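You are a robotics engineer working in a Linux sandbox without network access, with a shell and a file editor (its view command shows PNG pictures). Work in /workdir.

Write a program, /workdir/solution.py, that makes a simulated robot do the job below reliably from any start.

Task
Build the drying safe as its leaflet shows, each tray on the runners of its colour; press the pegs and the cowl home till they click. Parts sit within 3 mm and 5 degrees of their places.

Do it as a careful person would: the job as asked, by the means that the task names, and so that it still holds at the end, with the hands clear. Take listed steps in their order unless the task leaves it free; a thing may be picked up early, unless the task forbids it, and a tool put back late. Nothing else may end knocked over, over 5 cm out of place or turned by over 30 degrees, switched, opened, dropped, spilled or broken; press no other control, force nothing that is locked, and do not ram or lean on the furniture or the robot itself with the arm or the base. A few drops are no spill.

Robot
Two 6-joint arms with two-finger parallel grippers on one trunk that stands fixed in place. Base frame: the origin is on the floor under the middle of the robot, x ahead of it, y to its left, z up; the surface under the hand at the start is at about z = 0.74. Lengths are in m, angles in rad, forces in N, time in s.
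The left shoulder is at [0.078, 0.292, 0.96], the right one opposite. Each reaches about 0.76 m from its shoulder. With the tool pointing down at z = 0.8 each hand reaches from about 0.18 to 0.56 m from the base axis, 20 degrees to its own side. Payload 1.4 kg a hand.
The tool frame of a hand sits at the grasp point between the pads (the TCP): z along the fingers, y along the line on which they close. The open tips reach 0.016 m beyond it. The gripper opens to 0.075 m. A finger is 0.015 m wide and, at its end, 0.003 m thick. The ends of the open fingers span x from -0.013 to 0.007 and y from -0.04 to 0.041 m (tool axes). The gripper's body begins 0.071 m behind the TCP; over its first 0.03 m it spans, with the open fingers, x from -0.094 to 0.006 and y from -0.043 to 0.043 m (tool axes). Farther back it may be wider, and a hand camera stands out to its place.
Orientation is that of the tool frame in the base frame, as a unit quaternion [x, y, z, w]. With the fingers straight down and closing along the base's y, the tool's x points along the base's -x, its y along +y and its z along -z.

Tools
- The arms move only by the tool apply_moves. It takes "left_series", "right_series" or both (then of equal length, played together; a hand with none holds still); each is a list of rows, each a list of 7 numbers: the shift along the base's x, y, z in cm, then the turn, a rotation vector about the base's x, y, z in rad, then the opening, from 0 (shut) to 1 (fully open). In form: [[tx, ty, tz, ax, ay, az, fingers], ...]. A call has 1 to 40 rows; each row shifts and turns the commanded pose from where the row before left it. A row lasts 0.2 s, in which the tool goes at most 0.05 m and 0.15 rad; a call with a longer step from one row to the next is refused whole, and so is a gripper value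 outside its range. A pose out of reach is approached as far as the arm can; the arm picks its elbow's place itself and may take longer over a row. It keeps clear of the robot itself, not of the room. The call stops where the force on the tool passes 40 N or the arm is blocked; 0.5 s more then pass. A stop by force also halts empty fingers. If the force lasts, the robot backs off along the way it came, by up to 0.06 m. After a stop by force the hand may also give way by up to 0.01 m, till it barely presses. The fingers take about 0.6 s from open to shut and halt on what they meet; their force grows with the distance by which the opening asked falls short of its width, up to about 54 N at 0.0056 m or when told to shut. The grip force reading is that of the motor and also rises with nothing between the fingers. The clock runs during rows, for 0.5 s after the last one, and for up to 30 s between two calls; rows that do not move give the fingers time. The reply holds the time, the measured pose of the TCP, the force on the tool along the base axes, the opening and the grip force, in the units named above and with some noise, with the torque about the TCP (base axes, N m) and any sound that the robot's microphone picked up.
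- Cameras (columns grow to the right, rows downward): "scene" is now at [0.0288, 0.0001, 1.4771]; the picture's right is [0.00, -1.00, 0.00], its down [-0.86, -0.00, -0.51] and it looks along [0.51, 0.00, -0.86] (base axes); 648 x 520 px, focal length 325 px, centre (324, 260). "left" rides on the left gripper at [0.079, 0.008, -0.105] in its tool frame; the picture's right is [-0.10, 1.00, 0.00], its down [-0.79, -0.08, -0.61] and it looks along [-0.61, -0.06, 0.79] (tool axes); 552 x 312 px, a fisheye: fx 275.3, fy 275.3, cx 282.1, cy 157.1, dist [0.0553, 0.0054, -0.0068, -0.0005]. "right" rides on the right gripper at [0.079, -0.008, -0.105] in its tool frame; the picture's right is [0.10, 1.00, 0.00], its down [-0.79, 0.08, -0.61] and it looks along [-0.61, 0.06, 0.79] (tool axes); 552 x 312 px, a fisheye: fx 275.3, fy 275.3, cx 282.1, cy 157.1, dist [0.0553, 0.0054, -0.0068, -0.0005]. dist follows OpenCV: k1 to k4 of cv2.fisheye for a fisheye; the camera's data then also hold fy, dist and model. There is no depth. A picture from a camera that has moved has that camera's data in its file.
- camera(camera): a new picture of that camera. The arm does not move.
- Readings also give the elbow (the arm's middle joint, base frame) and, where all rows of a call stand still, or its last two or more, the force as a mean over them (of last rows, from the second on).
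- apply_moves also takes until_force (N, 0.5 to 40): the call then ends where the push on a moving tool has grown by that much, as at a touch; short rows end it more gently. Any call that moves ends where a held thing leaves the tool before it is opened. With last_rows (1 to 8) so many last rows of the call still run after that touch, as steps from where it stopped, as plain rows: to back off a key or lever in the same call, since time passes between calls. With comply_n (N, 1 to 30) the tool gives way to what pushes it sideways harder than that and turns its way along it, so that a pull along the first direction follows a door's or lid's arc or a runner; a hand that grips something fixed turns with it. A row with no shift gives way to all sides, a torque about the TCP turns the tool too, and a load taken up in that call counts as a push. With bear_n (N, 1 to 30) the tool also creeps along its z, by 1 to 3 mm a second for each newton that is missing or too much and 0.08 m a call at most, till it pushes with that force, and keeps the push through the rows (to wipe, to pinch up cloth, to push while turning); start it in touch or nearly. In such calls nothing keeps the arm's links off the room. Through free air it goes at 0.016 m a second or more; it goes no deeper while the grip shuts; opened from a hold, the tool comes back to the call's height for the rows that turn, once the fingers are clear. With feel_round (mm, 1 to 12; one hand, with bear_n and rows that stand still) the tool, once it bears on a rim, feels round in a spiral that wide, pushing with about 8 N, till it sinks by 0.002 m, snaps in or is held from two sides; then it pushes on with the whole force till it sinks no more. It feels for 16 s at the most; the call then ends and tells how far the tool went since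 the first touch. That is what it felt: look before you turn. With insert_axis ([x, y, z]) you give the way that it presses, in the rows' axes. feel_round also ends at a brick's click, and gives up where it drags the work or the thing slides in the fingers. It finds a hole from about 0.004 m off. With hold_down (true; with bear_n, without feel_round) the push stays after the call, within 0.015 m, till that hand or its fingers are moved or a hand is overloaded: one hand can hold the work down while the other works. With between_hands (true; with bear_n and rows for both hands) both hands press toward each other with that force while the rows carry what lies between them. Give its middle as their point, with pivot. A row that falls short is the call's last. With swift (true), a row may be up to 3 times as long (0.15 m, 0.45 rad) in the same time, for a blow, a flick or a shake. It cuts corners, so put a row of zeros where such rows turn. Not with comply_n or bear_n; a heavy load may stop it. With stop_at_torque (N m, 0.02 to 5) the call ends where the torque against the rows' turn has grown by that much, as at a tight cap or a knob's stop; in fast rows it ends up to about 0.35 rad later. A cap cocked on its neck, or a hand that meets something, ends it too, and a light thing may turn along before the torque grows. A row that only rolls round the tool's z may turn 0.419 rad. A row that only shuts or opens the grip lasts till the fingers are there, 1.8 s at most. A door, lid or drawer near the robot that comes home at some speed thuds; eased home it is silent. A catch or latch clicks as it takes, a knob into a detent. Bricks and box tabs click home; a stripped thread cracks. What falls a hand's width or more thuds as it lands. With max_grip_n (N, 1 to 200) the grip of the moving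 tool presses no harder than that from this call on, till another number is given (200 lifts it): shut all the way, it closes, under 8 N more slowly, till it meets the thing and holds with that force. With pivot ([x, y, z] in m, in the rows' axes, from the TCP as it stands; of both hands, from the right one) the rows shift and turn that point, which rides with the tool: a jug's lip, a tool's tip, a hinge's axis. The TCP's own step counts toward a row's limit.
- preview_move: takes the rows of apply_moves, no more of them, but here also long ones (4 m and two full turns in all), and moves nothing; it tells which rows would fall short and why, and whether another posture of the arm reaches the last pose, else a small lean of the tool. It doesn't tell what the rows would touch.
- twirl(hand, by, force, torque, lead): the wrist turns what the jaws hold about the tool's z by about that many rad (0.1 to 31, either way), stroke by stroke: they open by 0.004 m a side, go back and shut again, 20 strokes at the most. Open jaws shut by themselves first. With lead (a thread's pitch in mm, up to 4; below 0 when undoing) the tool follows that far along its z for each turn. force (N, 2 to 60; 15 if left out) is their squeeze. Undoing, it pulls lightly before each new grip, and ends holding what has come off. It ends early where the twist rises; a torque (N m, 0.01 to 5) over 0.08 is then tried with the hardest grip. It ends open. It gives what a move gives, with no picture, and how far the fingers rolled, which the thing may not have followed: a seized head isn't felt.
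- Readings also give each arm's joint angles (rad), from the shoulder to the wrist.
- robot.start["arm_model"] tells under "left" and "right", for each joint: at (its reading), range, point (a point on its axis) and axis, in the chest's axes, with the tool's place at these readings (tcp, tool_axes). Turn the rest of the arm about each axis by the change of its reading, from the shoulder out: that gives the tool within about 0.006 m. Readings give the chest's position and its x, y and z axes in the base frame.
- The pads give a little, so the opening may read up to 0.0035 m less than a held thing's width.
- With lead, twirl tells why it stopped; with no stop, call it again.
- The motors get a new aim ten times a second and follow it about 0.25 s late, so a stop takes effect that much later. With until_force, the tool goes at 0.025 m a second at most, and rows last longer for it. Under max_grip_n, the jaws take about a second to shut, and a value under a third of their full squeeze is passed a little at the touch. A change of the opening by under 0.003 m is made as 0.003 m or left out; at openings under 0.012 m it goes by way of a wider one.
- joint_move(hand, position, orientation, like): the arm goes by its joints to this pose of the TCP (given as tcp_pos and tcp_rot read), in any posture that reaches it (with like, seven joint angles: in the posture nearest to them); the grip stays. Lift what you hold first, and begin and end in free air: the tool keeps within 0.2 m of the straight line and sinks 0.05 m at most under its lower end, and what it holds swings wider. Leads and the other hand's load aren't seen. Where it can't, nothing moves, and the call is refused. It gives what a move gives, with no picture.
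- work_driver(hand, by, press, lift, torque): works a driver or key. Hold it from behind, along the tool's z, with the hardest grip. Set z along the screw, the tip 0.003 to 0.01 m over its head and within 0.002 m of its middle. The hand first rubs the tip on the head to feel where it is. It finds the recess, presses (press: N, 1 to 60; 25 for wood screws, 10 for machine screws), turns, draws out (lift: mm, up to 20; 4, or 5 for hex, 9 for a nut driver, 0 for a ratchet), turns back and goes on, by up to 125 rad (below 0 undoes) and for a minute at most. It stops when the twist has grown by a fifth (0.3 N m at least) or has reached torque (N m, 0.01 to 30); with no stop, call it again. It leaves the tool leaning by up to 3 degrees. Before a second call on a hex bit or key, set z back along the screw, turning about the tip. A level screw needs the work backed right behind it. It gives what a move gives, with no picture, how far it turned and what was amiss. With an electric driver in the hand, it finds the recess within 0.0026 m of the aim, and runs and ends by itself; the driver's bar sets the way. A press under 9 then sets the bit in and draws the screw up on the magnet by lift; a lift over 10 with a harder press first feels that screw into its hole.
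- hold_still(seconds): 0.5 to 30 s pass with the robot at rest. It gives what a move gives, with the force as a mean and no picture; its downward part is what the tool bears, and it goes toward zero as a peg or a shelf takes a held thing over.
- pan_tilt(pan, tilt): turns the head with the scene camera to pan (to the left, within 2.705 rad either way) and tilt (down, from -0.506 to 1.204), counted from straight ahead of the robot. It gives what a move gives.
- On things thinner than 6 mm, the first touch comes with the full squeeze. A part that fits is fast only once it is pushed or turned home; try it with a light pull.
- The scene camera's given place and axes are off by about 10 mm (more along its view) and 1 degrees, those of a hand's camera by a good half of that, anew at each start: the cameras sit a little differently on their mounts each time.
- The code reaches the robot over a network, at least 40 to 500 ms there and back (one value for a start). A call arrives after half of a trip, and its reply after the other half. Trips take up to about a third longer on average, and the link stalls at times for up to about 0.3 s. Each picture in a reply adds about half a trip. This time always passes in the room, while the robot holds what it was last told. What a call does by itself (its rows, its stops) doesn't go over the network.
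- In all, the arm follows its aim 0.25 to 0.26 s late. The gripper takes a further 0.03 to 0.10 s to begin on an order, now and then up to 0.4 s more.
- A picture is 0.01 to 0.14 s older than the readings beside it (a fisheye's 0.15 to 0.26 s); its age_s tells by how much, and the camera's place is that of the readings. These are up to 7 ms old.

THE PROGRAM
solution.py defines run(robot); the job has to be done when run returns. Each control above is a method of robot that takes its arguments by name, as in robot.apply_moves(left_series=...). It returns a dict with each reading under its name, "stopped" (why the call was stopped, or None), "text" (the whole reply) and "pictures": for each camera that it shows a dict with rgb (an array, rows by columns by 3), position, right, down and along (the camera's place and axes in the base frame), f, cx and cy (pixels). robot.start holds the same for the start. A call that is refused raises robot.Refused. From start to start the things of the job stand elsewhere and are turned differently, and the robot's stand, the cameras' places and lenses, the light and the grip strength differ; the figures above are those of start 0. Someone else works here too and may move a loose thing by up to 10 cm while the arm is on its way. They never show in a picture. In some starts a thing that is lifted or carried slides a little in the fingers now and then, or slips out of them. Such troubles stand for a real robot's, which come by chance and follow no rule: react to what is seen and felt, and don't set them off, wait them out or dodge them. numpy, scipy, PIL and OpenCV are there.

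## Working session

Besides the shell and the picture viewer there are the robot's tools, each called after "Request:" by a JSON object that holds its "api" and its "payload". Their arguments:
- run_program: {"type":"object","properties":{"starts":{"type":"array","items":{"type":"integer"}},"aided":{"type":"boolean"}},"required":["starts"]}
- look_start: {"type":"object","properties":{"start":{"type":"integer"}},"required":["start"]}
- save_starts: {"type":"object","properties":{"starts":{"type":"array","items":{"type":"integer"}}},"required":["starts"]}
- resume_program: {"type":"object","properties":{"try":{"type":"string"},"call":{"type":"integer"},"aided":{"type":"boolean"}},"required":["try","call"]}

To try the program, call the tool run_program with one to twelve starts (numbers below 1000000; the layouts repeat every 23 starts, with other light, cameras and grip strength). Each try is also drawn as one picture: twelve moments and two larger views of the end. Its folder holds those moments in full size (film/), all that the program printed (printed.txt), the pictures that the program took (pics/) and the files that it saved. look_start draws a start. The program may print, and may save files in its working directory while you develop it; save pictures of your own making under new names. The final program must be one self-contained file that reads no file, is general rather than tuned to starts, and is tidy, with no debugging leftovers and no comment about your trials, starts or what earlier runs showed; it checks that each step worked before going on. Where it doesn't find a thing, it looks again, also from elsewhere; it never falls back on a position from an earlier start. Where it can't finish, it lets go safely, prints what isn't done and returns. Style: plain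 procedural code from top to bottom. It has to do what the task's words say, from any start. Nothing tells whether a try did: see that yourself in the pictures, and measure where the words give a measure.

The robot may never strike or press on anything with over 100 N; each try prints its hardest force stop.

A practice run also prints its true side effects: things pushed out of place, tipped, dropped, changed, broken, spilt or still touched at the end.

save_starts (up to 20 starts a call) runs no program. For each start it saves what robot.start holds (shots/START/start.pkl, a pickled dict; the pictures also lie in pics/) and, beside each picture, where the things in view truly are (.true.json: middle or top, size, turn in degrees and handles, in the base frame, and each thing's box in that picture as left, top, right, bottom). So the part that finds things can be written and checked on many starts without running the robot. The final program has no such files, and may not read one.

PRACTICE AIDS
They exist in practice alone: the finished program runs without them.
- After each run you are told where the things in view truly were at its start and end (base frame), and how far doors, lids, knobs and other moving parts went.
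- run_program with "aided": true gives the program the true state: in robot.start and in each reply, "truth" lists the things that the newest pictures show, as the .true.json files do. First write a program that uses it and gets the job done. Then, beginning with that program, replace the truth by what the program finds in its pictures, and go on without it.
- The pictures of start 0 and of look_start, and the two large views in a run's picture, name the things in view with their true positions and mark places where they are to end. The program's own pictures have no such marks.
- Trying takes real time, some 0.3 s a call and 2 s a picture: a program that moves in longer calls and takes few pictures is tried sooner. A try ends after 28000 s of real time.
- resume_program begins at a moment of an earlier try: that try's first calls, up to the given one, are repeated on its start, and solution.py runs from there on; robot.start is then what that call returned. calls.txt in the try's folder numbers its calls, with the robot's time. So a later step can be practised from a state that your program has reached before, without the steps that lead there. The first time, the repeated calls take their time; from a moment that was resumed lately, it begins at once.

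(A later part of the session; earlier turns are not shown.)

```bash
cd /workdir; cat src/g_seeing.py src/e_belief.py
```

```text
# ---------------------------------------------------------------- finding and measuring things

SEARCH_AREA = (0.27, 0.76, -0.47, 0.47)
LYING = spread([6, 6, 0], [0, 0, 4])
SPOTTED = spread([10, 10, 0.2], [0.1, 0.1, 5])

# Logarithms of red / green, blue / green and brightness relative to the bench, with their spreads.
COLOURS = {"bench": ((0, 0, -0.1), (0.06, 0.05, 0.6)), "root": ((0.29, -0.19, -0.29), (0.08, 0.08, 0.25)),
           "leaf": ((-0.04, -0.35, -0.05), (0.07, 0.1, 0.3)), "flower": ((0.32, -0.68, 0.1), (0.07, 0.18, 0.35)),
           "red": ((0.71, -0.16, -0.1), (0.14, 0.07, 0.35)), "white": ((0.17, -0.14, 0.7), (0.06, 0.06, 0.25)),
           "pine": ((0.33, -0.38, 0), (0.05, 0.07, 0.3)), "walnut": ((0.26, -0.2, -0.1), (0.07, 0.07, 0.3)),
           "steel": ((0.16, -0.1, 0.15), (0.05, 0.04, 0.35))}


def lattice(xs, ys):
    return np.array([(x, y) for x in xs for y in ys], float)


def border(x, y):
    return np.vstack([lattice(np.linspace(-x, x, 6), (-y, y)), lattice((-x, x), np.linspace(-y, y, 6)[1:-1])])


def pattern(world, name):
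    """How a thing looks from above: groups of points (mm) with their height, colour and weight; and its symmetry."""
    if name.endswith("tray"):
        colour = name.split()[0]
        return [(border(55.5, 51.5), 12, colour, 0.45), (lattice(range(-35, 36, 14), [0]), 22, colour, 0.25),
                (border(72, 68), 6, "bench", 0.3)], 180
    if name == "frame":
        return [(lattice(range(-60, 21, 20), (-25, 0, 25)), 13, "pine", 0.4), (border(100, 100), 0, "bench", 0.3),
                (lattice(range(-45, 46, 15), (-51, 51)), 84, "flower", 0.3)], 180
    if name == "roof":
        return [(np.vstack([border(72, 72), border(45, 45)]), 8, "red", 0.7), (border(90, 90), 4, "red", -0.4),
                (border(90, 90), 4, "bench", 0.3)], 90
    if name == "stand":
        slots = np.array([world["values"][screen][1, 3] / MM for screen in children(world, name)] or STAND_SLOTS)
        top = STAND_FLOOR + SCREEN_HEIGHT - 2
        return [(lattice(range(-54, 55, 18), slots), top, "white", 0.8), (border(80, 100), 0, "bench", 0.3),
                (lattice(range(-54, 55, 27), np.r_[slots - 12, slots + 12]), top, "white", -0.5),
                (lattice((-70, 70), slots), top, "white", -0.2)], 180 if np.allclose(slots, -slots[::-1], atol=5) else 360
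    if name == "block":
        return [(lattice((-13, 0, 13), range(-36, 37, 12)), 20, "walnut", 0.55), (border(37, 60), 10, "bench", 0.45)], 180
    around = np.c_[np.cos(np.arange(12) * 30 * DEG), np.sin(np.arange(12) * 30 * DEG)]
    return [(np.vstack([6 * around[::2], 15 * around]), 22, "steel", 0.55), (36 * around, 15, "bench", 0.45)], 0


def snap(world, camera):
    view = read_picture(world["robot"].camera(camera=camera)["pictures"][camera])
    view["camera"] = camera
    if camera in HANDS:
        view["hidden"] = finger_mask(view, camera, world["values"][camera + " mount"], world["arms"][camera]["opening"])
    return view


def camera_link(world, view):
    if view["camera"] in HANDS:
        return chain(tool_link(world, view["camera"]), linked(world, view["camera"] + " mount"))
    return chain(fixed(world, view["given"]), linked(world, "scene"))


def tones_at(view, camera, xs, ys, z):
    """Log colours that a picture shows on a level grid, and where it shows the grid at all."""
    points = carry(inv(camera), np.stack([*np.meshgrid(xs, ys, indexing="ij"), np.full((len(xs), len(ys)), z)], -1))
    pixels = project(view, points)
    shown = within(view["rgb"], pixels) & (points[..., 2] > 0.02)
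    if "hidden" in view:
        shown &= sample(view["hidden"].astype(np.float32), pixels) < 0.5
    r, g, b = np.moveaxis(np.log(sample(view["soft"], pixels) + 6), -1, 0)
    return np.stack([r - g, b - g, (r + g + b) / 3], -1), shown


def spot(world, view, name, area=SEARCH_AREA):
    """The likeliest places of a thing on the bench by its colours, best first, each with a score up to 1."""
    cell, rim = 3 * MM, 50
    xs, ys = (np.arange(low - rim * cell, high + rim * cell, cell) for low, high in (area[:2], area[2:]))
    camera = camera_link(world, view)[0]
    tones, shown = tones_at(view, camera, xs, ys, BENCH)
    if shown.sum() < 300:
        return []
    blue = (tones[..., 1] - tones[..., 0])[shown]
    bench = np.median(tones[shown][blue >= 0.6 * max(np.percentile(blue, 92), 0)], 0)
    groups, symmetry = pattern(world, name)
    maps = []
    for _, z, colour, weight in groups:
        tones, shown = tones_at(view, camera, xs, ys, BENCH + z * MM)
        mean, width = COLOURS[colour]
        likeness = np.exp(-0.35 * (((tones - bench - mean) / width) ** 2).sum(-1))
        maps.append(weight * np.where(shown, likeness, 0.15).astype(np.float32))
    yaws = np.arange(-symmetry / 2, symmetry / 2, 5) * DEG if symmetry else np.zeros(1)
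    nx, ny = len(xs) - 2 * rim, len(ys) - 2 * rim
    scores = np.zeros((len(yaws), nx, ny), np.float32)
    for score, yaw in zip(scores, yaws):
        for (points, *_), likeness in zip(groups, maps):
            for i, j in np.rint(points @ turn((0, 0, yaw))[:2, :2].T * MM / cell).astype(int) + rim:
                score += likeness[i:i + nx, j:j + ny] / len(points)
    best, places = scores.max(0), []
    grid = np.stack(np.meshgrid(xs[rim:rim + nx], ys[rim:rim + ny], indexing="ij"), -1)
    for other in children(world, None):
        if other != name:
            size = np.abs(bounds(shape_of(world, other))[1][:, :2]).max()
            best[norm(grid - pose_of(world, other)[:2, 3], axis=-1) < size + 0.01] -= 1 if other == "frame" else 0.2
    while len(places) < 3 and best.max() > 0.35:
        i, j = np.unravel_index(best.argmax(), best.shape)
        places.append((float(best[i, j]), flat(*grid[i, j], BENCH, yaws[scores[:, i, j].argmax()])))
        best[norm(grid - grid[i, j], axis=-1) < 0.03] = 0
    return places


def measure(world, view, link, part, slack, others, shown=np.ones(6)):
    """Fits a part near a link to a picture, in the six directions that are marked as shown.
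    Returns the step to it, that step's covariance and the fit's quality."""
    cov = (3 * doubt(world, link) + slack + spread(0.4, 0.2)) * np.outer(shown, shown) + spread(0.01, 0.01)
    found = fit(view, part, link[0], cov, others)
    if found is None:
        return np.zeros(6), np.eye(6), 0.0
    step, noise = gap(link[0], found["pose"]) * shown, inv(found["info"] * np.outer(shown, shown) + 4 * np.eye(6))
    step += noise @ (np.linalg.solve(cov, step) * shown)
    stretch = np.r_[inv(link[0])[:3, 3], 0, 0, 0] * 0.5 * MM / norm(np.ptp(part["points"], axis=0))
    return step, noise * (0.3 + found["count"] / 400) + np.outer(stretch, stretch) + spread(0.08, 0.03), found["quality"]


def slack_of(world, name):
    """How a thing may have shifted unseen: on the bench, in its holder, or between the fingers."""
    holder = holder_of(world, name)
    if name == "frame":
        return np.zeros((6, 6))
    if holder in HANDS:
        to_part = adjoint(inv(world["values"][name]))
        return to_part @ spread([2.5, 0.2, 2.5], [0.4, 3, 0.4]) @ to_part.T
    return LYING if holder is None else spread(1, 0.5)


def see(world, view, name, least=0.38):
    """Measures a thing in a picture, if it shows near where it is believed to be."""
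    part, riders = shape_of(world, name), children(world, name) if name in ("stand", "block") else []
    for rider in riders:
        part = joined(part, shape_of(world, rider), world["values"][rider][:3, 3])
    to_camera = backward(camera_link(world, view))
    link = chain(to_camera, link_of(world, name))
    others = [(other, to_camera[0] @ place) for other, place in surroundings(world, [name, view["camera"], *riders])]
    others = [(other, T) for other, T in others if norm(np.cross(T[:3, 3], unit(link[0][:3, 3]))) < 0.25]
    edge_on = name.endswith("screen") and abs(unit(inv(link[0])[:3, 3])[1]) < 0.2
    shown = np.array([0, 1, 0, 1, 0, 1] if edge_on else [1, 1, 1, 1, 1, len(part["low"]) > 0])
    step, noise, quality = measure(world, view, link, part, slack_of(world, name), others, shown)
    if quality < least and holder_of(world, name) in HANDS:
        step, noise, quality = measure(world, view, link, part, 12 * slack_of(world, name), others, shown)
        quality -= 0.08
    if quality < least:
        return False
    if surprise(world, link, step, noise) > 25:
        loosen(world, name, 4 * slack_of(world, name) * np.outer(shown, shown))
    if surprise(world, link, step, noise) > 25 and view["camera"] in HANDS:
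        loosen(world, view["camera"] + " wander", 3 * WANDER)
    learn(world, link, step, noise)
    return True


def calibrate_mount(world, hand):
    """Learns from the outline of the open fingers how the hand's camera sits."""
    view = snap(world, hand)
    del view["hidden"]
    link = backward(linked(world, hand + " mount"))
    step, noise, quality = measure(world, view, link, finger_shape(hand, world["arms"][hand]["opening"]), 0, ())
    if quality > 0.45:
        learn(world, link, step, noise + spread(0.1, 0.1))
    return quality > 0.45


def watch(world, hand, point, yaw, distance=0.22, slope=35):
    """Brings a hand's camera to look at a point in the direction yaw and down by slope (degrees), or nearly so."""
    options = [(abs(dy) / 15 + abs(ds) / 10 + abs(dd) / 0.03, yaw + dy, slope + ds, distance + dd)
               for dy in (0, 15, -15, 30, -30, 50, -50) for ds in (0, -10, 10, -20) for dd in (0, 0.03, 0.07)]
    for _, way, down, far in sorted(options):
        T = tool_pose((0, 0, 0), way, 66 - down)
        sight = np.r_[np.cos(down * DEG) * np.array([np.cos(way * DEG), np.sin(way * DEG)]), -np.sin(down * DEG)]
        T = shifted(T, point - far * sight - carry(T, MOUNTS[hand][:3, 3]))
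        if down > 5 and strain(world, hand, T) < 0.15 and \
                clearance(world, hand, T, world["arms"][hand]["opening"]) > 0.025 and travel(world, hand, T):
            return True
    return False


def bearing(world, hand, point):
    """The direction from a hand's shoulder to a point, in degrees."""
    way = point - world["arms"][hand]["points"][0]
    return np.arctan2(way[1], way[0]) / DEG


def hand_for(world, name):
    """The hand on whose side of the frame a thing is."""
    return "left" if pose_of(world, name)[1, 3] > pose_of(world, "frame")[1, 3] else "right"


def see_again(world, view, name):
    """Measures a thing on the bench, also if it has been moved within the picture."""
    if see(world, view, name):
        return True
    x, y = pose_of(world, name)[:2, 3]
    before = world["values"][name]
    for _, T in spot(world, view, name, (x - 0.15, x + 0.15, y - 0.15, y + 0.15)):
        put(world, name, None, facing(T, yaw_of(before), pattern(world, name)[1]), SPOTTED)
        if see(world, view, name, least=0.45):
            return True
    put(world, name, None, before, SPOTTED)
    return False


def facing(T, yaw, symmetry):
    """Of the poses that look like T, the one whose yaw is nearest to this one; symmetry is in degrees, 0 if round."""
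    off = (yaw - yaw_of(T) + np.pi) % (2 * np.pi) - np.pi
    return T @ flat(0, 0, 0, np.round(off / (symmetry * DEG)) * symmetry * DEG if symmetry else off)


def inspect(world, name):
    """Looks at a thing on the bench from close by. Tells whether it is there."""
    hand = hand_for(world, name)
    for aside in (0, -25 * HANDS[hand]):
        point = carry(pose_of(world, name), (0, 0, 0.05 if name == "stand" else 0.01))
        if watch(world, hand, point, bearing(world, hand, point) + aside, 0.25 if name == "stand" else 0.21):
            if see_again(world, snap(world, hand), name):
                return True
    return False


def overviews(world):
    """Pictures of the bench: from the head with the hands out of the way, then from the hands."""
    for hand in HANDS:
        park(world, hand)
    yield snap(world, "scene")
    for x in (0.55, 0.38):
        for y in (0.3, 0.1, -0.15, -0.33):
            hand, point = "left" if y > 0 else "right", np.array([x, y, BENCH])
            if watch(world, hand, point, bearing(world, hand, point), 0.33, 45):
                yield snap(world, hand)
                park(world, hand)


def find(world, name):
    """Makes sure where a thing on the bench is: looks where it was last, then searches the whole bench."""
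    if name in world["things"] and inspect(world, name):
        return True
    tried = []
    for view in overviews(world):
        for score, T in spot(world, view, name):
            if score > 0.5 and all(norm(T[:2, 3] - place) > 0.02 for place in tried):
                tried.append(T[:2, 3])
                enter(world, name, T)
                if inspect(world, name):
                    return True
    return False


def enter(world, name, T):
    """Notes a thing that has been spotted on the bench, and what it carries when it is first seen."""
    first = name not in world["things"]
    put(world, name, None, T if first else facing(T, yaw_of(pose_of(world, name)), pattern(world, name)[1]), SPOTTED)
    if first and name == "stand":
        for number, y in enumerate(STAND_SLOTS, 1):
            put(world, f"{number}. screen", name, flat(0, y * MM, STAND_FLOOR * MM), spread([1.5, 0.4, 0.3], [0.6, 0.2, 0.4]))
    if first and name == "block":
        for number, y in enumerate((-24, 24), 1):
            put(world, f"{number}. peg", name, flat(0, y * MM, 2 * MM), spread(0.4, 0.7))


# ---------------------------------------------------------------- what is believed about arms, cameras and things
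#
# One Kalman filter holds every uncertain pose. A link is a pose with its derivative by the filter's state.

def believe(world, name, value, cov):
    """Enters a pose or a vector afresh, independent of all else."""
    if name not in world["slots"]:
        world["slots"][name] = slice(len(world["cov"]), len(world["cov"]) + len(cov))
        world["cov"] = np.pad(world["cov"], (0, len(cov)))
    slot = world["slots"][name]
    world["cov"][slot] = world["cov"][:, slot] = 0
    world["cov"][slot, slot] = cov
    world["values"][name] = value


def loosen(world, name, cov):
    slot = world["slots"][name]
    world["cov"][slot, slot] += cov


def fixed(world, T):
    return T, np.zeros((6, len(world["cov"])))


def linked(world, name):
    T, jac = fixed(world, world["values"][name])
    jac[:, world["slots"][name]] = np.eye(6)
    return T, jac


def chain(*links):
    T, jac = links[0]
    for B, more in links[1:]:
        T, jac = T @ B, adjoint(inv(B)) @ jac + more
    return T, jac


def backward(link):
    return inv(link[0]), -adjoint(link[0]) @ link[1]


def doubt(world, link):
    return link[1] @ world["cov"] @ link[1].T


def rebase(world, name, link):
    """Makes an entry stand for a link, with all its correlations."""
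    slot, rows, own = world["slots"][name], link[1] @ world["cov"], doubt(world, link)
    world["cov"][slot], world["cov"][:, slot] = rows, rows.T
    world["cov"][slot, slot] = own
    world["values"][name] = link[0]


def surprise(world, link, step, noise):
    return step @ np.linalg.solve(doubt(world, link) + noise, step)


def learn(world, link, step, noise):
    """Takes in the measurement that a link lies this step from where it is believed."""
    rows = link[1] @ world["cov"]
    gain = np.linalg.solve(doubt(world, link) + noise, rows).T
    cov = world["cov"] - gain @ rows
    world["cov"] = (cov + cov.T) / 2
    change = gain @ step
    for name, slot in world["slots"].items():
        value = world["values"][name]
        world["values"][name] = nudge(value, change[slot]) if value.ndim == 2 else value + change[slot]


def kind_of(name):
    return name.split()[-1]


def holder_of(world, name):
    """The hand or thing that carries a thing; None if it lies on the bench."""
    return world["things"].get(name, {}).get("parent")


def link_of(world, name):
    """The link from the base frame to a hand's tool or to a thing; None stands for the base frame itself."""
    if name is None:
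        return fixed(world, pose())
    if name in HANDS:
        return tool_link(world, name)
    return chain(link_of(world, holder_of(world, name)), linked(world, name))


def pose_of(world, name):
    return link_of(world, name)[0]


def relative(world, name, other):
    """The link from another thing or hand to this one."""
    return chain(backward(link_of(world, other)), link_of(world, name))


def put(world, name, parent, T, cov):
    """Notes that a thing is at T in its parent's axes; the parent None is the base frame."""
    world["things"].setdefault(name, {})["parent"] = parent
    believe(world, name, T, cov)


def children(world, parent):
    return [name for name, thing in world["things"].items() if thing["parent"] == parent]
```

```bash
cd /workdir; cat dev/hooks.py dev/build.py dev/sm.py; cat src/d_parts.py
```

```text
# ======== development hooks ========
import pickle, time, os
np.set_printoptions(precision=1, suppress=True, linewidth=200)
DEV = {"calls": 0, "log": open("log.txt", "w"), "views": [], "t0": time.time(), "clock": 0, "truth": None, "moves": [], "depth": 0}
def L(*a): print(f"[{DEV['calls']}|{DEV['clock']:.0f}]", "  " * DEV["depth"], *a, file=DEV["log"], flush=True)
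def mmdeg(s): return (np.asarray(s) * np.r_[[1e3] * 3, [1 / DEG] * 3]).round(1)
class Spy:
    def __init__(s, r): s.r = r; s.start = r.start; s.Refused = r.Refused
    def __getattr__(s, n):
        f = getattr(s.r, n)
        def g(**k):
            DEV["calls"] += 1
            try: r = f(**k)
            except Exception as e: L("REFUSED", n, e); raise
            DEV["clock"] = r.get("clock", DEV["clock"]); DEV["truth"] = r.get("truth") or DEV["truth"]
            if n != "camera":
                DEV["reply"] = r
                extra = [x for x in r["text"].split("\n") if not x.startswith(("left_", "right_", "chest", "head", "clock", "left joints", "right joints", "stops so far"))]
                if extra: L("TEXT", extra)
            return r
        return g
def wrap(name, after=None, before=None):
    f = globals()[name]
    def g(*a, **k):
        if before: before(*a, **k)
        DEV["depth"] += bool(before); r = f(*a, **k); DEV["depth"] -= bool(before)
        if after: after(r, *a, **k)
        return r
    globals()[name] = g
def _snap(r, world, camera): r["call"] = DEV["calls"]
def _measure(r, world, view, link, part, slack, others, shown=None): DEV["m"] = (r, link[0], surprise(world, link, r[0], r[1]), part)
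def _see(r, world, view, name, least=0):
    (step, noise, q), T, chi, part = DEV["m"]
    L("see", view["camera"][0], name, "OK" if r else "NO", f"q{q:.2f} chi{chi:.0f}", mmdeg(step), "sd", mmdeg(np.sqrt(np.diag(noise))).clip(0, 99))
    DEV["views"].append((view["call"], view["camera"], name, T, nudge(T, step), q, r, {k: view[k] for k in ("f", "cx", "cy", "dist")}, children(world, name) if name in ("stand", "block") else None))
def _follow(r, world, hand, paths, stride, free=True, **k):
    arm = world["arms"][hand]; A, B = forward(arm, paths[-1][-1])[0], forward(arm, arm["q"])[0]; S = forward(arm, paths[0][0])[0]
    e = np.r_[B[:3, 3] - A[:3, 3], turn_vector(B[:3, :3] @ A[:3, :3].T)]
    L("move", hand[0], "" if r else "STOPPED", (A[:3, 3] * 1e3).round(), "by", (A[:3, 3] - S[:3, 3]) * 1e3, "err", mmdeg(e), "F", arm["force"], f"op{arm['opening']*1e3:.1f}")
    DEV["moves"].append((hand, paths[0][0], paths[-1][-1], arm["q"], arm["aim"], arm["lag"], free))
def _off(world, name, local): return mmdeg(gap(local, on_site(world, name)))
wrap("snap", _snap); wrap("measure", _measure); wrap("see", _see); wrap("follow", _follow)
wrap("calibrate_mount", lambda r, world, hand: L("mount", hand, r, round(DEV["m"][0][2], 2), mmdeg(gap(MOUNTS[hand], world["values"][hand + " mount"]))))
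wrap("plan_grip", lambda r, world, hand, name, *a, **k: L("plan", hand, name, r and ((r[0][:3, 3] * 1e3), "pitch", round(np.degrees(np.arccos(-r[0][2, 2]))), "yaw", round(np.degrees(np.arctan2(-r[0][0, 1], r[0][1, 1]))))))
wrap("align", lambda r, world, hand, name, local, *a: L("=align", r, _off(world, name, local), round(misfit(world, name, local), 1)), lambda *a: L("align"))
wrap("advance", lambda r, world, hand, name, local, *a: L("=advance", round(r * 1e3, 1), _off(world, name, local)))
wrap("observe", lambda r, world, name, *a: L("=observe", r, name, mmdeg(gap(pose(), on_site(world, name))), "sd", (np.sqrt(np.diag(doubt(world, relative(world, name, site_of(world, name))))) * np.r_[[1e3] * 3, [57] * 3]).round(2).tolist()))
wrap("spot", lambda r, world, view, name, *a: L("spot", view["camera"], name, [(round(s, 2), *(T[:2, 3] * 1e3).round().tolist(), round(yaw_of(T) / DEG)) for s, T in r]))
for _n in ("travel", "watch", "rise", "line"): wrap(_n, lambda r, *a, _n=_n, **k: None if r else L(_n, "FAILED"))
for _n in ("find", "take", "grasp", "let_go", "set_grip", "lose", "set_down", "move_aside", "is_seated"): wrap(_n, lambda r, world, *a, _n=_n, **k: r is None or L("=" + _n, r), lambda world, *a, _n=_n, **k: L(_n, *[x for x in a if isinstance(x, (str, float, int))]))
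wrap("push", lambda r, world, hand, point, force, stride: L("push", r, force, "F", world["arms"][hand]["force"], "tcp", pose_of(world, hand)[:3, 3] * 1e3, "pitch", round(np.degrees(np.arccos(-pose_of(world, hand)[2, 2])), 1), f"op{world['arms'][hand]['opening']*1e3:.1f}"))
for _n in ("lower_in", "slide_in"): wrap(_n, lambda r, world, *a, _n=_n, **k: L("=" + _n, r), lambda world, *a, _n=_n, **k: L(_n))
def save(world, tag):
    pickle.dump(({k: v for k, v in world.items() if k != "robot"}, DEV["calls"]), open(f"ck_{tag}.pkl".replace(" ", "_"), "wb"))
def _step(title, f):
    def g(world):
        if title == STOP: return False
        save(world, title); L("#### STEP", title, f"real {time.time() - DEV['t0']:.0f}s cpu {time.process_time():.0f}s"); return f(world)
    return g
STEPS = [(t, _step(t, f)) for t, f in STEPS]
def run(robot):
    spy = Spy(robot)
    try:
        if RESUME:
            world, DEV["calls"] = pickle.loads(RESUME); world["robot"] = spy
            world.setdefault("errands", {})
        else: world = set_up(spy)
        build(world)
        save(world, "end"); L("END", world["done"], f"real {time.time() - DEV['t0']:.0f}s cpu {time.process_time():.0f}s")
    finally:
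        pickle.dump((DEV["views"], DEV["moves"]), open("views.pkl", "wb"))
"""build.py final | dev [stop=TITLE] [resume=runs/.../ck_x.pkl] [extra=file]"""
import sys,glob,pickle
o=dict(a.split('=',1) for a in sys.argv[2:])
s=''.join(open(f).read() for f in sorted(glob.glob('/workdir/src/*.py')))
if sys.argv[1]=='dev':
    r=open(o['resume'],'rb').read() if 'resume' in o else None
    if r: print('resume at call',pickle.loads(r)[1])
    s+=f"\nSTOP = {o.get('stop')!r}\nRESUME = {r!r}\n"
    if 'extra' in o: s+=open(o['extra']).read()
    s+=open('/workdir/dev/hooks.py').read()
compile(s,'solution.py','exec'); open('/workdir/solution.py','w').write(s)
"""sm.py RUN... : one line per step"""
import sys,re,glob
for run in [r for a in sys.argv[1:] for r in sorted(glob.glob(f'/workdir/runs/{a}*'))]:
    print('==',run.split('/')[-1]); steps=[]
    for l in open(run+'/log.txt'):
        c=int(l[1:l.index('|')]) if l.startswith('[') else 0; b=l[l.find(']')+1:].strip()
        if b.startswith('#### STEP'): steps.append([b[10:b.index(' real')],c,[]])
        elif steps: steps[-1][2].append(b)
    for (t,c,B),e in zip(steps,[s[1] for s in steps[1:]]+[c]):
        n=lambda p:sum(bool(re.search(p,b)) for b in B)
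        o=[f'{t:12s} {c:3d}+{e-c:<3d}']
        m=[re.search(r"'pitch', (\d+)",b) for b in B if b.startswith('plan')]; o.append('p'+'/'.join(x[1] if x else 'None' for x in m))
        for k,p,base in (('take','^take',1),('al','^align',1),('alF','^=align False',0),('no','^see . .* NO',0),('STOP','STOPPED',0),('travF','travel FAILED',0),('watchF','watch FAILED',0),('riseF','rise FAILED',0),('lineF','line FAILED',0),('lose','^lose',0),('aside','^move_aside',0),('ins','^(lower_in|slide_in)',1),('unseated','^=is_seated False',0),('REFUSED','REFUSED',0),('spot','^spot',7*(t=='survey'))):
            if n(p)>base: o.append(f'{k}{n(p)}')
        chi=[int(x[1]) for b in B for x in [re.search(r'OK q\S+ chi(\d+)',b)] if x]
        if chi and max(chi)>40: o.append(f'chi{max(chi)}')
        P=[b.split()[2] for b in B if b.startswith('push')]
        if P: o.append('push'+P[-1])
        T=[b[5:].replace("'",'')[1:-1][:60] for b in B if b.startswith('TEXT')]
        T=[x for x in T if x not in ('heard: snap',)]
        if T: o.append(str(T))
        ob=[b for b in B if b.startswith('=observe')]
        if ob: o.append(re.sub(r'\s+',' ',ob[-1][ob[-1].index('['):ob[-1].index(']')+1]))
        print(' '.join(o))


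# ---------------------------------------------------------------- the kit and the hand, in mm

BENCH = 0.74
RUNNERS = {"root tray": 23.7, "leaf tray": 53.8, "flower tray": 83.8}
BASE_TOP, POST_TOP, GROOVE, CORNER = 13.2, 113.9, 66.1, 67.5
SCREEN_HEIGHT, ROOF_TOP, COLLAR_TOP, PEG_SHAFT = 99.0, 7.8, 23.8, 20.0
STAND_SLOTS, STAND_FLOOR = (54, 18, -18, -54), 10.0
SIDES = (1, -1)


def frame_shape():
    boxes, dowels, holes = [(-82.8, 82.8, -82.8, 82.8, 0, BASE_TOP, 0)], [], []
    for sx in SIDES:
        for sy in SIDES:
            for x0, x1, y0, y1 in ((60.1, 75, 60.1, 75), (55.1, 62.6, 55.1, 62.6), (55.1, 60.1, 69.6, 75),
                                   (69.6, 75, 55.1, 60.1)):
                boxes.append((sx * x0, sx * x1, sy * y0, sy * y1, BASE_TOP, POST_TOP, 0))
            if sx == sy:
                holes.append((sx * CORNER, sy * CORNER, POST_TOP, 4.1))
            else:
                dowels.append((sx * CORNER, sy * CORNER, [(POST_TOP, 3.8), (POST_TOP + 9.2, 3.8), (POST_TOP + 11.7, 2.3)], 0))
    for paint, z in enumerate(RUNNERS.values(), 1):
        for s in SIDES:
            boxes += [(-59.8, 59.8, s * 45.1, s * 55.1, z - 4.7, z, paint),
                      (-55.1, 55.1, s * 55.1, s * 60.1, z - 4.7, z + 7, paint),
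                      (59.8, 61.8, s * 45.1, s * 55.1, z - 4.7, z + 7, paint)]
    return shape(boxes, dowels, holes)


def tray_shape():
    boxes = [(-58, 58, -54, 54, 0, 0.3, 2), (-39.7, 39.7, -5.8, 5.8, 0.3, 23, 1)]
    for s in SIDES:
        boxes += [(-58, 58, s * 49.1, s * 54, 0, 12.8, 1), (s * 53.1, s * 58, -54, 54, 0, 12.8, 1)]
    return shape(boxes)


def screen_shape():
    boxes = [(-59, 59, -3, 3, 0, 11.8, 1), (-59, 59, -3, 3, SCREEN_HEIGHT - 11.8, SCREEN_HEIGHT, 1)]
    return shape(boxes + [(s * 48.1, s * 59, -3, 3, 0, SCREEN_HEIGHT, 1) for s in SIDES])


def stand_shape():
    ends = [75] + [y + s * 3.6 for y in STAND_SLOTS for s in SIDES] + [-75]
    combs = [(s * 27.3, s * 42.7, y0, y1, STAND_FLOOR, 36, 1) for s in SIDES for y0, y1 in zip(ends[::2], ends[1::2])]
    return shape([(-45, 45, -75, 75, 0, STAND_FLOOR, 1)] + combs)


def roof_shape():
    spigot = (0, 0, [(ROOF_TOP, 18), (COLLAR_TOP, 18), (COLLAR_TOP + 0.01, 13.9), (34, 13.9)], 2)
    holes = [(a * CORNER, b * CORNER, ROOF_TOP, 4.2) for a in SIDES for b in SIDES] + [(0, 0, 34, 10.8)]
    return shape([(-80, 80, -80, 80, 0, ROOF_TOP, 1)], [spigot], holes)


SHAPES = {
    "frame": frame_shape(), "tray": tray_shape(), "screen": screen_shape(), "stand": stand_shape(), "roof": roof_shape(),
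    "block": shape([(-20, 20, -42.5, 42.5, 0, 22, 1)]),
    "peg": shape(lathes=[(0, 0, [(0, 2.5), (1.3, 3.45), (PEG_SHAFT - 0.01, 3.45), (PEG_SHAFT, 7.7), (33, 7.7), (36, 5.4)], 1)], step=1.5),
    "cowl": shape(lathes=[(0, 0, [(0, 18.5), (12, 18.5), (17.29, 18.5), (17.3, 21), (19.9, 21), (30.5, 0.1)], 1)], step=1.5),
}

MOUNTS = {"left": pose(np.array([79.13, 7.88, -105.41]) * MM, turn(np.array([-28.42, -31.37, 91.78]) * DEG)),
          "right": pose(np.array([79.2, -7.73, -104.04]) * MM, turn(np.array([-30.56, -27.7, 81.1]) * DEG))}
HANDS = {"left": 1, "right": -1}
FULL_OPENING = 0.075
FINGER_TIP = [(6.5, 7.3, -11.1), (6, 5.6, 0), (6.2, 2.6, 16), (6.2, 0, 16), (-5.4, 0, 16.1), (-22.1, 0, -5)]
FINGERS = ([(-40, 24.7, -65.8), (4, 24.7, -66.1), (5.9, 23.6, -49.5), *FINGER_TIP, (-35.2, 0, -29)],
           [(-40, 25.4, -60.6), (5.9, 25.4, -60.5), (6.5, 25, -52.9), *FINGER_TIP, (-45.1, 0, -40)])
RACK = [(4, -11, -61.3), (4, -33, -61.3)]


def on_finger(points, side, opening):
    """Tool-frame places, in m, of points given in mm from the pad of the finger on this side."""
    return (np.array(points, float) * MM + [0, opening / 2, 0]) * [1, side, 1]


def finger_shape(hand, opening):
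    """The outlines of a hand's fingers as its own camera sees them."""
    side = HANDS[hand]
    lines = [on_finger(FINGERS[0], side, opening), on_finger(RACK, side, opening), on_finger(FINGERS[1], -side, opening)]
    points, along = [], []
    for line in lines:
        for a, b in zip(line[:-1], line[1:]):
            n = max(2, int(norm(b - a) / MM))
            points.append(a + (np.arange(n)[:, None] + 0.5) / n * (b - a))
            along.append(np.tile(unit(b - a), (n, 1)))
    points = np.vstack(points)
    return {"low": [], "lathes": [], "points": points, "along": np.vstack(along), "out": 0 * points}


def finger_mask(view, hand, mount, opening):
    """The pixels of a hand camera that its own gripper covers."""
    side = HANDS[hand]
    back = [(6.3, 0, 16), (6.3, 2.6, 16), (6.3, 7.3, -11), (6.3, 24, -50), (6.3, 25, -66), (6.3, 0, -66)]
    faces = [on_finger([(4, 25, -61), (4, -37, -61), (4, -37, -85), (4, 25, -85)], side, opening),
             on_finger([(4, 42, -70), (4, -42, -70), (4, -42, -95), (4, 42, -95)], 1, 0)]
    for s, finger in zip((side, -side), FINGERS):
        faces += [on_finger(finger + [(-55, 0, -55)], s, opening), on_finger(back, s, opening)]
    mask = np.zeros(view["rgb"].shape[:2], np.uint8)
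    for face in faces:
        rim = np.vstack([np.linspace(a, b, 6) for a, b in zip(face, np.roll(face, 1, 0))])
        cv2.fillPoly(mask, [np.round(project(view, carry(inv(mount), rim))).astype(np.int32)], 1)
    return cv2.dilate(mask, np.ones((5, 5), np.uint8)) > 0


@functools.lru_cache(maxsize=None)
def hand_shape(hand, opening_mm):
    """Boxes round the fingers, the gripper's body, the wrist and the camera on its rod."""
    half, y = opening_mm / 2, 8 * HANDS[hand]
    boxes = [(-94, 6, -43, 43, -101, -62, 0), (-80, -8, -36, 36, -205, -101, 0),
             (66, 104, y - 14, y + 14, -132, -96, 0), (-8, 66, y - 8, y + 8, -145, -112, 0)]
    for s in SIDES:
        for far, thick, z0, z1 in ((-12, 4.2, 8, 16), (-18, 5.6, 0, 8), (-26, 7.3, -11, 0), (-35, 13, -24, -11),
                                   (-44, 19, -37, -24), (-55, 25, -62, -37)):
            boxes.append((far, 6.3, s * half, s * (half + thick), z0, z1, 0))
    return shape(boxes, step=7.0)
```

Request:
{"api": "run_program", "payload": {"starts": [8,14]}}

```text
start 8: the program ran to its end; ended at 939 s after 449 calls; force stops 0; side effects: none; picture: runs/023_start8/film.png
truly, at the start (base frame, m): mesh screen middle [0.554, -0.276, 0.799], turned 1.0 degrees; mesh screen middle [0.554, -0.312, 0.799], turned 1.0 degrees; mesh screen middle [0.555, -0.348, 0.799], turned 1.0 degrees; mesh screen middle [0.555, -0.384, 0.799], turned 1.0 degrees; root drying tray middle [0.501, 0.122, 0.751], turned -82.0 degrees; leaf drying tray middle [0.338, 0.27, 0.751], turned -82.0 degrees; flower drying tray middle [0.325, 0.053, 0.751], turned -92.0 degrees; safe roof middle [0.372, -0.272, 0.757], turned -97.0 degrees; roof peg middle [0.492, 0.342, 0.76], turned -121.0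 degrees; roof peg middle [0.467, 0.301, 0.76], turned -121.0 degrees; vent cowl middle [0.665, 0.183, 0.755], turned -80.0 degrees; peg block middle [0.479, 0.321, 0.751], turned -121.0 degrees; top board middle [0.537, -0.62, 0.76], turned 0.0 degrees; screen stand middle [0.555, -0.33, 0.758], turned -89.0 degrees; corrugated card middle [0.537, -0.706, 0.756], turned 0.0 degrees
truly, at the end (base frame, m): mesh screen middle [0.527, -0.116, 0.804], turned 0.0 degrees; mesh screen middle [0.461, -0.05, 0.803], turned 90.0 degrees; root drying tray middle [0.526, -0.049, 0.775], turned -90.0 degrees; leaf drying tray middle [0.526, -0.051, 0.805], turned -90.0 degrees; flower drying tray middle [0.528, -0.05, 0.835], turned -90.0 degrees; safe roof middle [0.526, -0.051, 0.871], turned -90.0 degrees; roof peg middle [0.459, -0.118, 0.86], turned -155.0 degrees; roof peg middle [0.595, 0.017, 0.86], turned -138.0 degrees; vent cowl middle [0.526, -0.051, 0.893], turned -94.0 degrees; peg block middle [0.48, 0.322, 0.751], turned -121.0 degrees; hopper lid middle [0.412, 0.515, 0.749], turned -90.0 degrees; spacer ring middle [0.512, 0.505, 0.744], turned -90.0 degrees; screen stand middle [0.555, -0.33, 0.758], turned -89.0 degrees; mill crank middle [0.347, 0.613, 0.753], turned -82.0 degrees; ring burr middle [0.462, 0.595, 0.748], turned -90.0 degrees; burr spindle middle [0.572, 0.585, 0.794], turned -90.0 degrees
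The drying safe is built.

start 14: the program ran to its end; ended at 744 s after 452 calls; force stops 0; side effects: none; picture: runs/023_start14/film.png
truly, at the start (base frame, m): mesh screen middle [0.527, -0.188, 0.799], turned 0.0 degrees; mesh screen middle [0.527, -0.224, 0.799], turned 0.0 degrees; mesh screen middle [0.527, -0.26, 0.799], turned 0.0 degrees; mesh screen middle [0.527, -0.296, 0.799], turned 0.0 degrees; root drying tray middle [0.565, 0.129, 0.751], turned -89.0 degrees; leaf drying tray middle [0.364, 0.312, 0.751], turned -75.0 degrees; flower drying tray middle [0.35, 0.022, 0.751], turned -119.0 degrees; safe roof middle [0.358, -0.243, 0.757], turned -88.0 degrees; roof peg middle [0.504, 0.304, 0.76], turned -90.0 degrees; roof peg middle [0.504, 0.256, 0.76], turned -90.0 degrees; vent cowl middle [0.598, 0.268, 0.755], turned -92.0 degrees; hopper lid middle [0.412, 0.515, 0.749], turned -90.0 degrees; mill crank middle [0.347, 0.613, 0.753], turned -82.0 degrees; ring burr middle [0.462, 0.595, 0.748], turned -90.0 degrees; spacer ring middle [0.512, 0.505, 0.744], turned -90.0 degrees; top board middle [0.537, -0.62, 0.76], turned 0.0 degrees
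truly, at the end (base frame, m): mesh screen middle [0.527, -0.116, 0.803], turned 0.0 degrees; mesh screen middle [0.461, -0.051, 0.803], turned 90.0 degrees; root drying tray middle [0.527, -0.05, 0.775], turned -90.0 degrees; leaf drying tray middle [0.528, -0.051, 0.805], turned -90.0 degrees; flower drying tray middle [0.528, -0.05, 0.835], turned -90.0 degrees; safe roof middle [0.527, -0.051, 0.871], turned -90.0 degrees; roof peg middle [0.459, -0.118, 0.86], turned -116.0 degrees; roof peg middle [0.595, 0.017, 0.86], turned -95.0 degrees; vent cowl middle [0.527, -0.051, 0.893], turned -109.0 degrees; hopper lid middle [0.412, 0.515, 0.749], turned -90.0 degrees; peg block middle [0.504, 0.28, 0.751], turned -89.0 degrees; mill crank middle [0.347, 0.613, 0.753], turned -82.0 degrees; screen stand middle [0.527, -0.243, 0.758], turned -90.0 degrees; spacer ring middle [0.512, 0.505, 0.744], turned -90.0 degrees; ring burr middle [0.462, 0.595, 0.748], turned -90.0 degrees; burr spindle middle [0.572, 0.585, 0.794], turned -90.0 degrees
The drying safe is built.
```

```bash
cd /workdir; cp -r src out/src_v3a; python dev/sm.py 023; grep -h END runs/023*/log.txt | cut -c1-20,200-
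```

```text
== 023_start14
survey         1+25  p spot8
root tray     26+36  p40 [-1.8 1.1 25.1 0.1 0.5 0.1]
leaf tray     62+46  p40/40 take2 [ 0.9 -0.7 53.8 -0.3 0. 0.1]
flower tray  108+34  p40 [-0.7 0.1 84.1 0. 0.1 0. ]
left screen  142+34  p43 [-0.6 66. 13.8 -0.5 0.3 -0.5]
right screen 176+32  p35 [ -0.4 -66.3 14.7 -0.9 -0.1 -0. ]
back screen  208+37  p83 no3 [66.3 0.4 13.8 -0.1 0.2 89.6]
front screen 245+50  p35 [-65.9 -0.5 14.6 -0.3 -0.3 90. ]
roof         295+34  p30 no1 chi646 [ -0.4 0. 114.3 -0.1 0.2 -0.2]
back peg     329+35  p42 push16 [ 67.7 67.8 -11.9 -0.6 -0.2 -15.8]
front peg    364+32  p42 push16 [-67.3 -67.4 -12.2 -0. -0. -26.8]
cowl         396+56  p42 al2 alF1 push27 [ -0.2 0. 24.7 -0.1 0. -21.2]
== 023_start8
survey         1+25  p spot8
root tray     26+36  p32 [-1.9 0.8 24.6 0.2 0.4 0.1]
leaf tray     62+43  p32 [-1.7 -0.1 54.7 0.3 0.6 0. ]
flower tray  105+40  p32 [-0.5 0.1 84.2 0. 0. 0.1]
left screen  145+45  p43 [ 0.6 66.5 14.1 -0.4 0.2 0.2]
right screen 190+36  p35 [ -0. -66.2 14.3 -0.6 0.1 -0.3]
back screen  226+43  p75 [66.6 0.5 13.6 0.1 -0.3 89.9]
front screen 269+35  p35 [-65.9 -0.1 14.9 -0.4 -0.1 89.9]
roof         304+30  p30 [ -0.4 0.1 114.6 -0.1 0.2 0.1]
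back peg     334+44  p42 push20 [ 67.6 67.6 -11.8 -0.7 -0.2 -17.4]
front peg    378+31  p42 push12 [-67.4 -67.4 -12.4 -0.5 -0.2 -28.4]
cowl         409+40  p42 push38 ['stopped in row 9 (left hand): the arm was blocked; the comma', 'heard: snap, stopped in row 6 (left hand): the arm was block'] [ -0. -0.1 24.5 0.2 0.1 -22.7]
[452|744]  END ['sur
[449|939]  END ['sur
```

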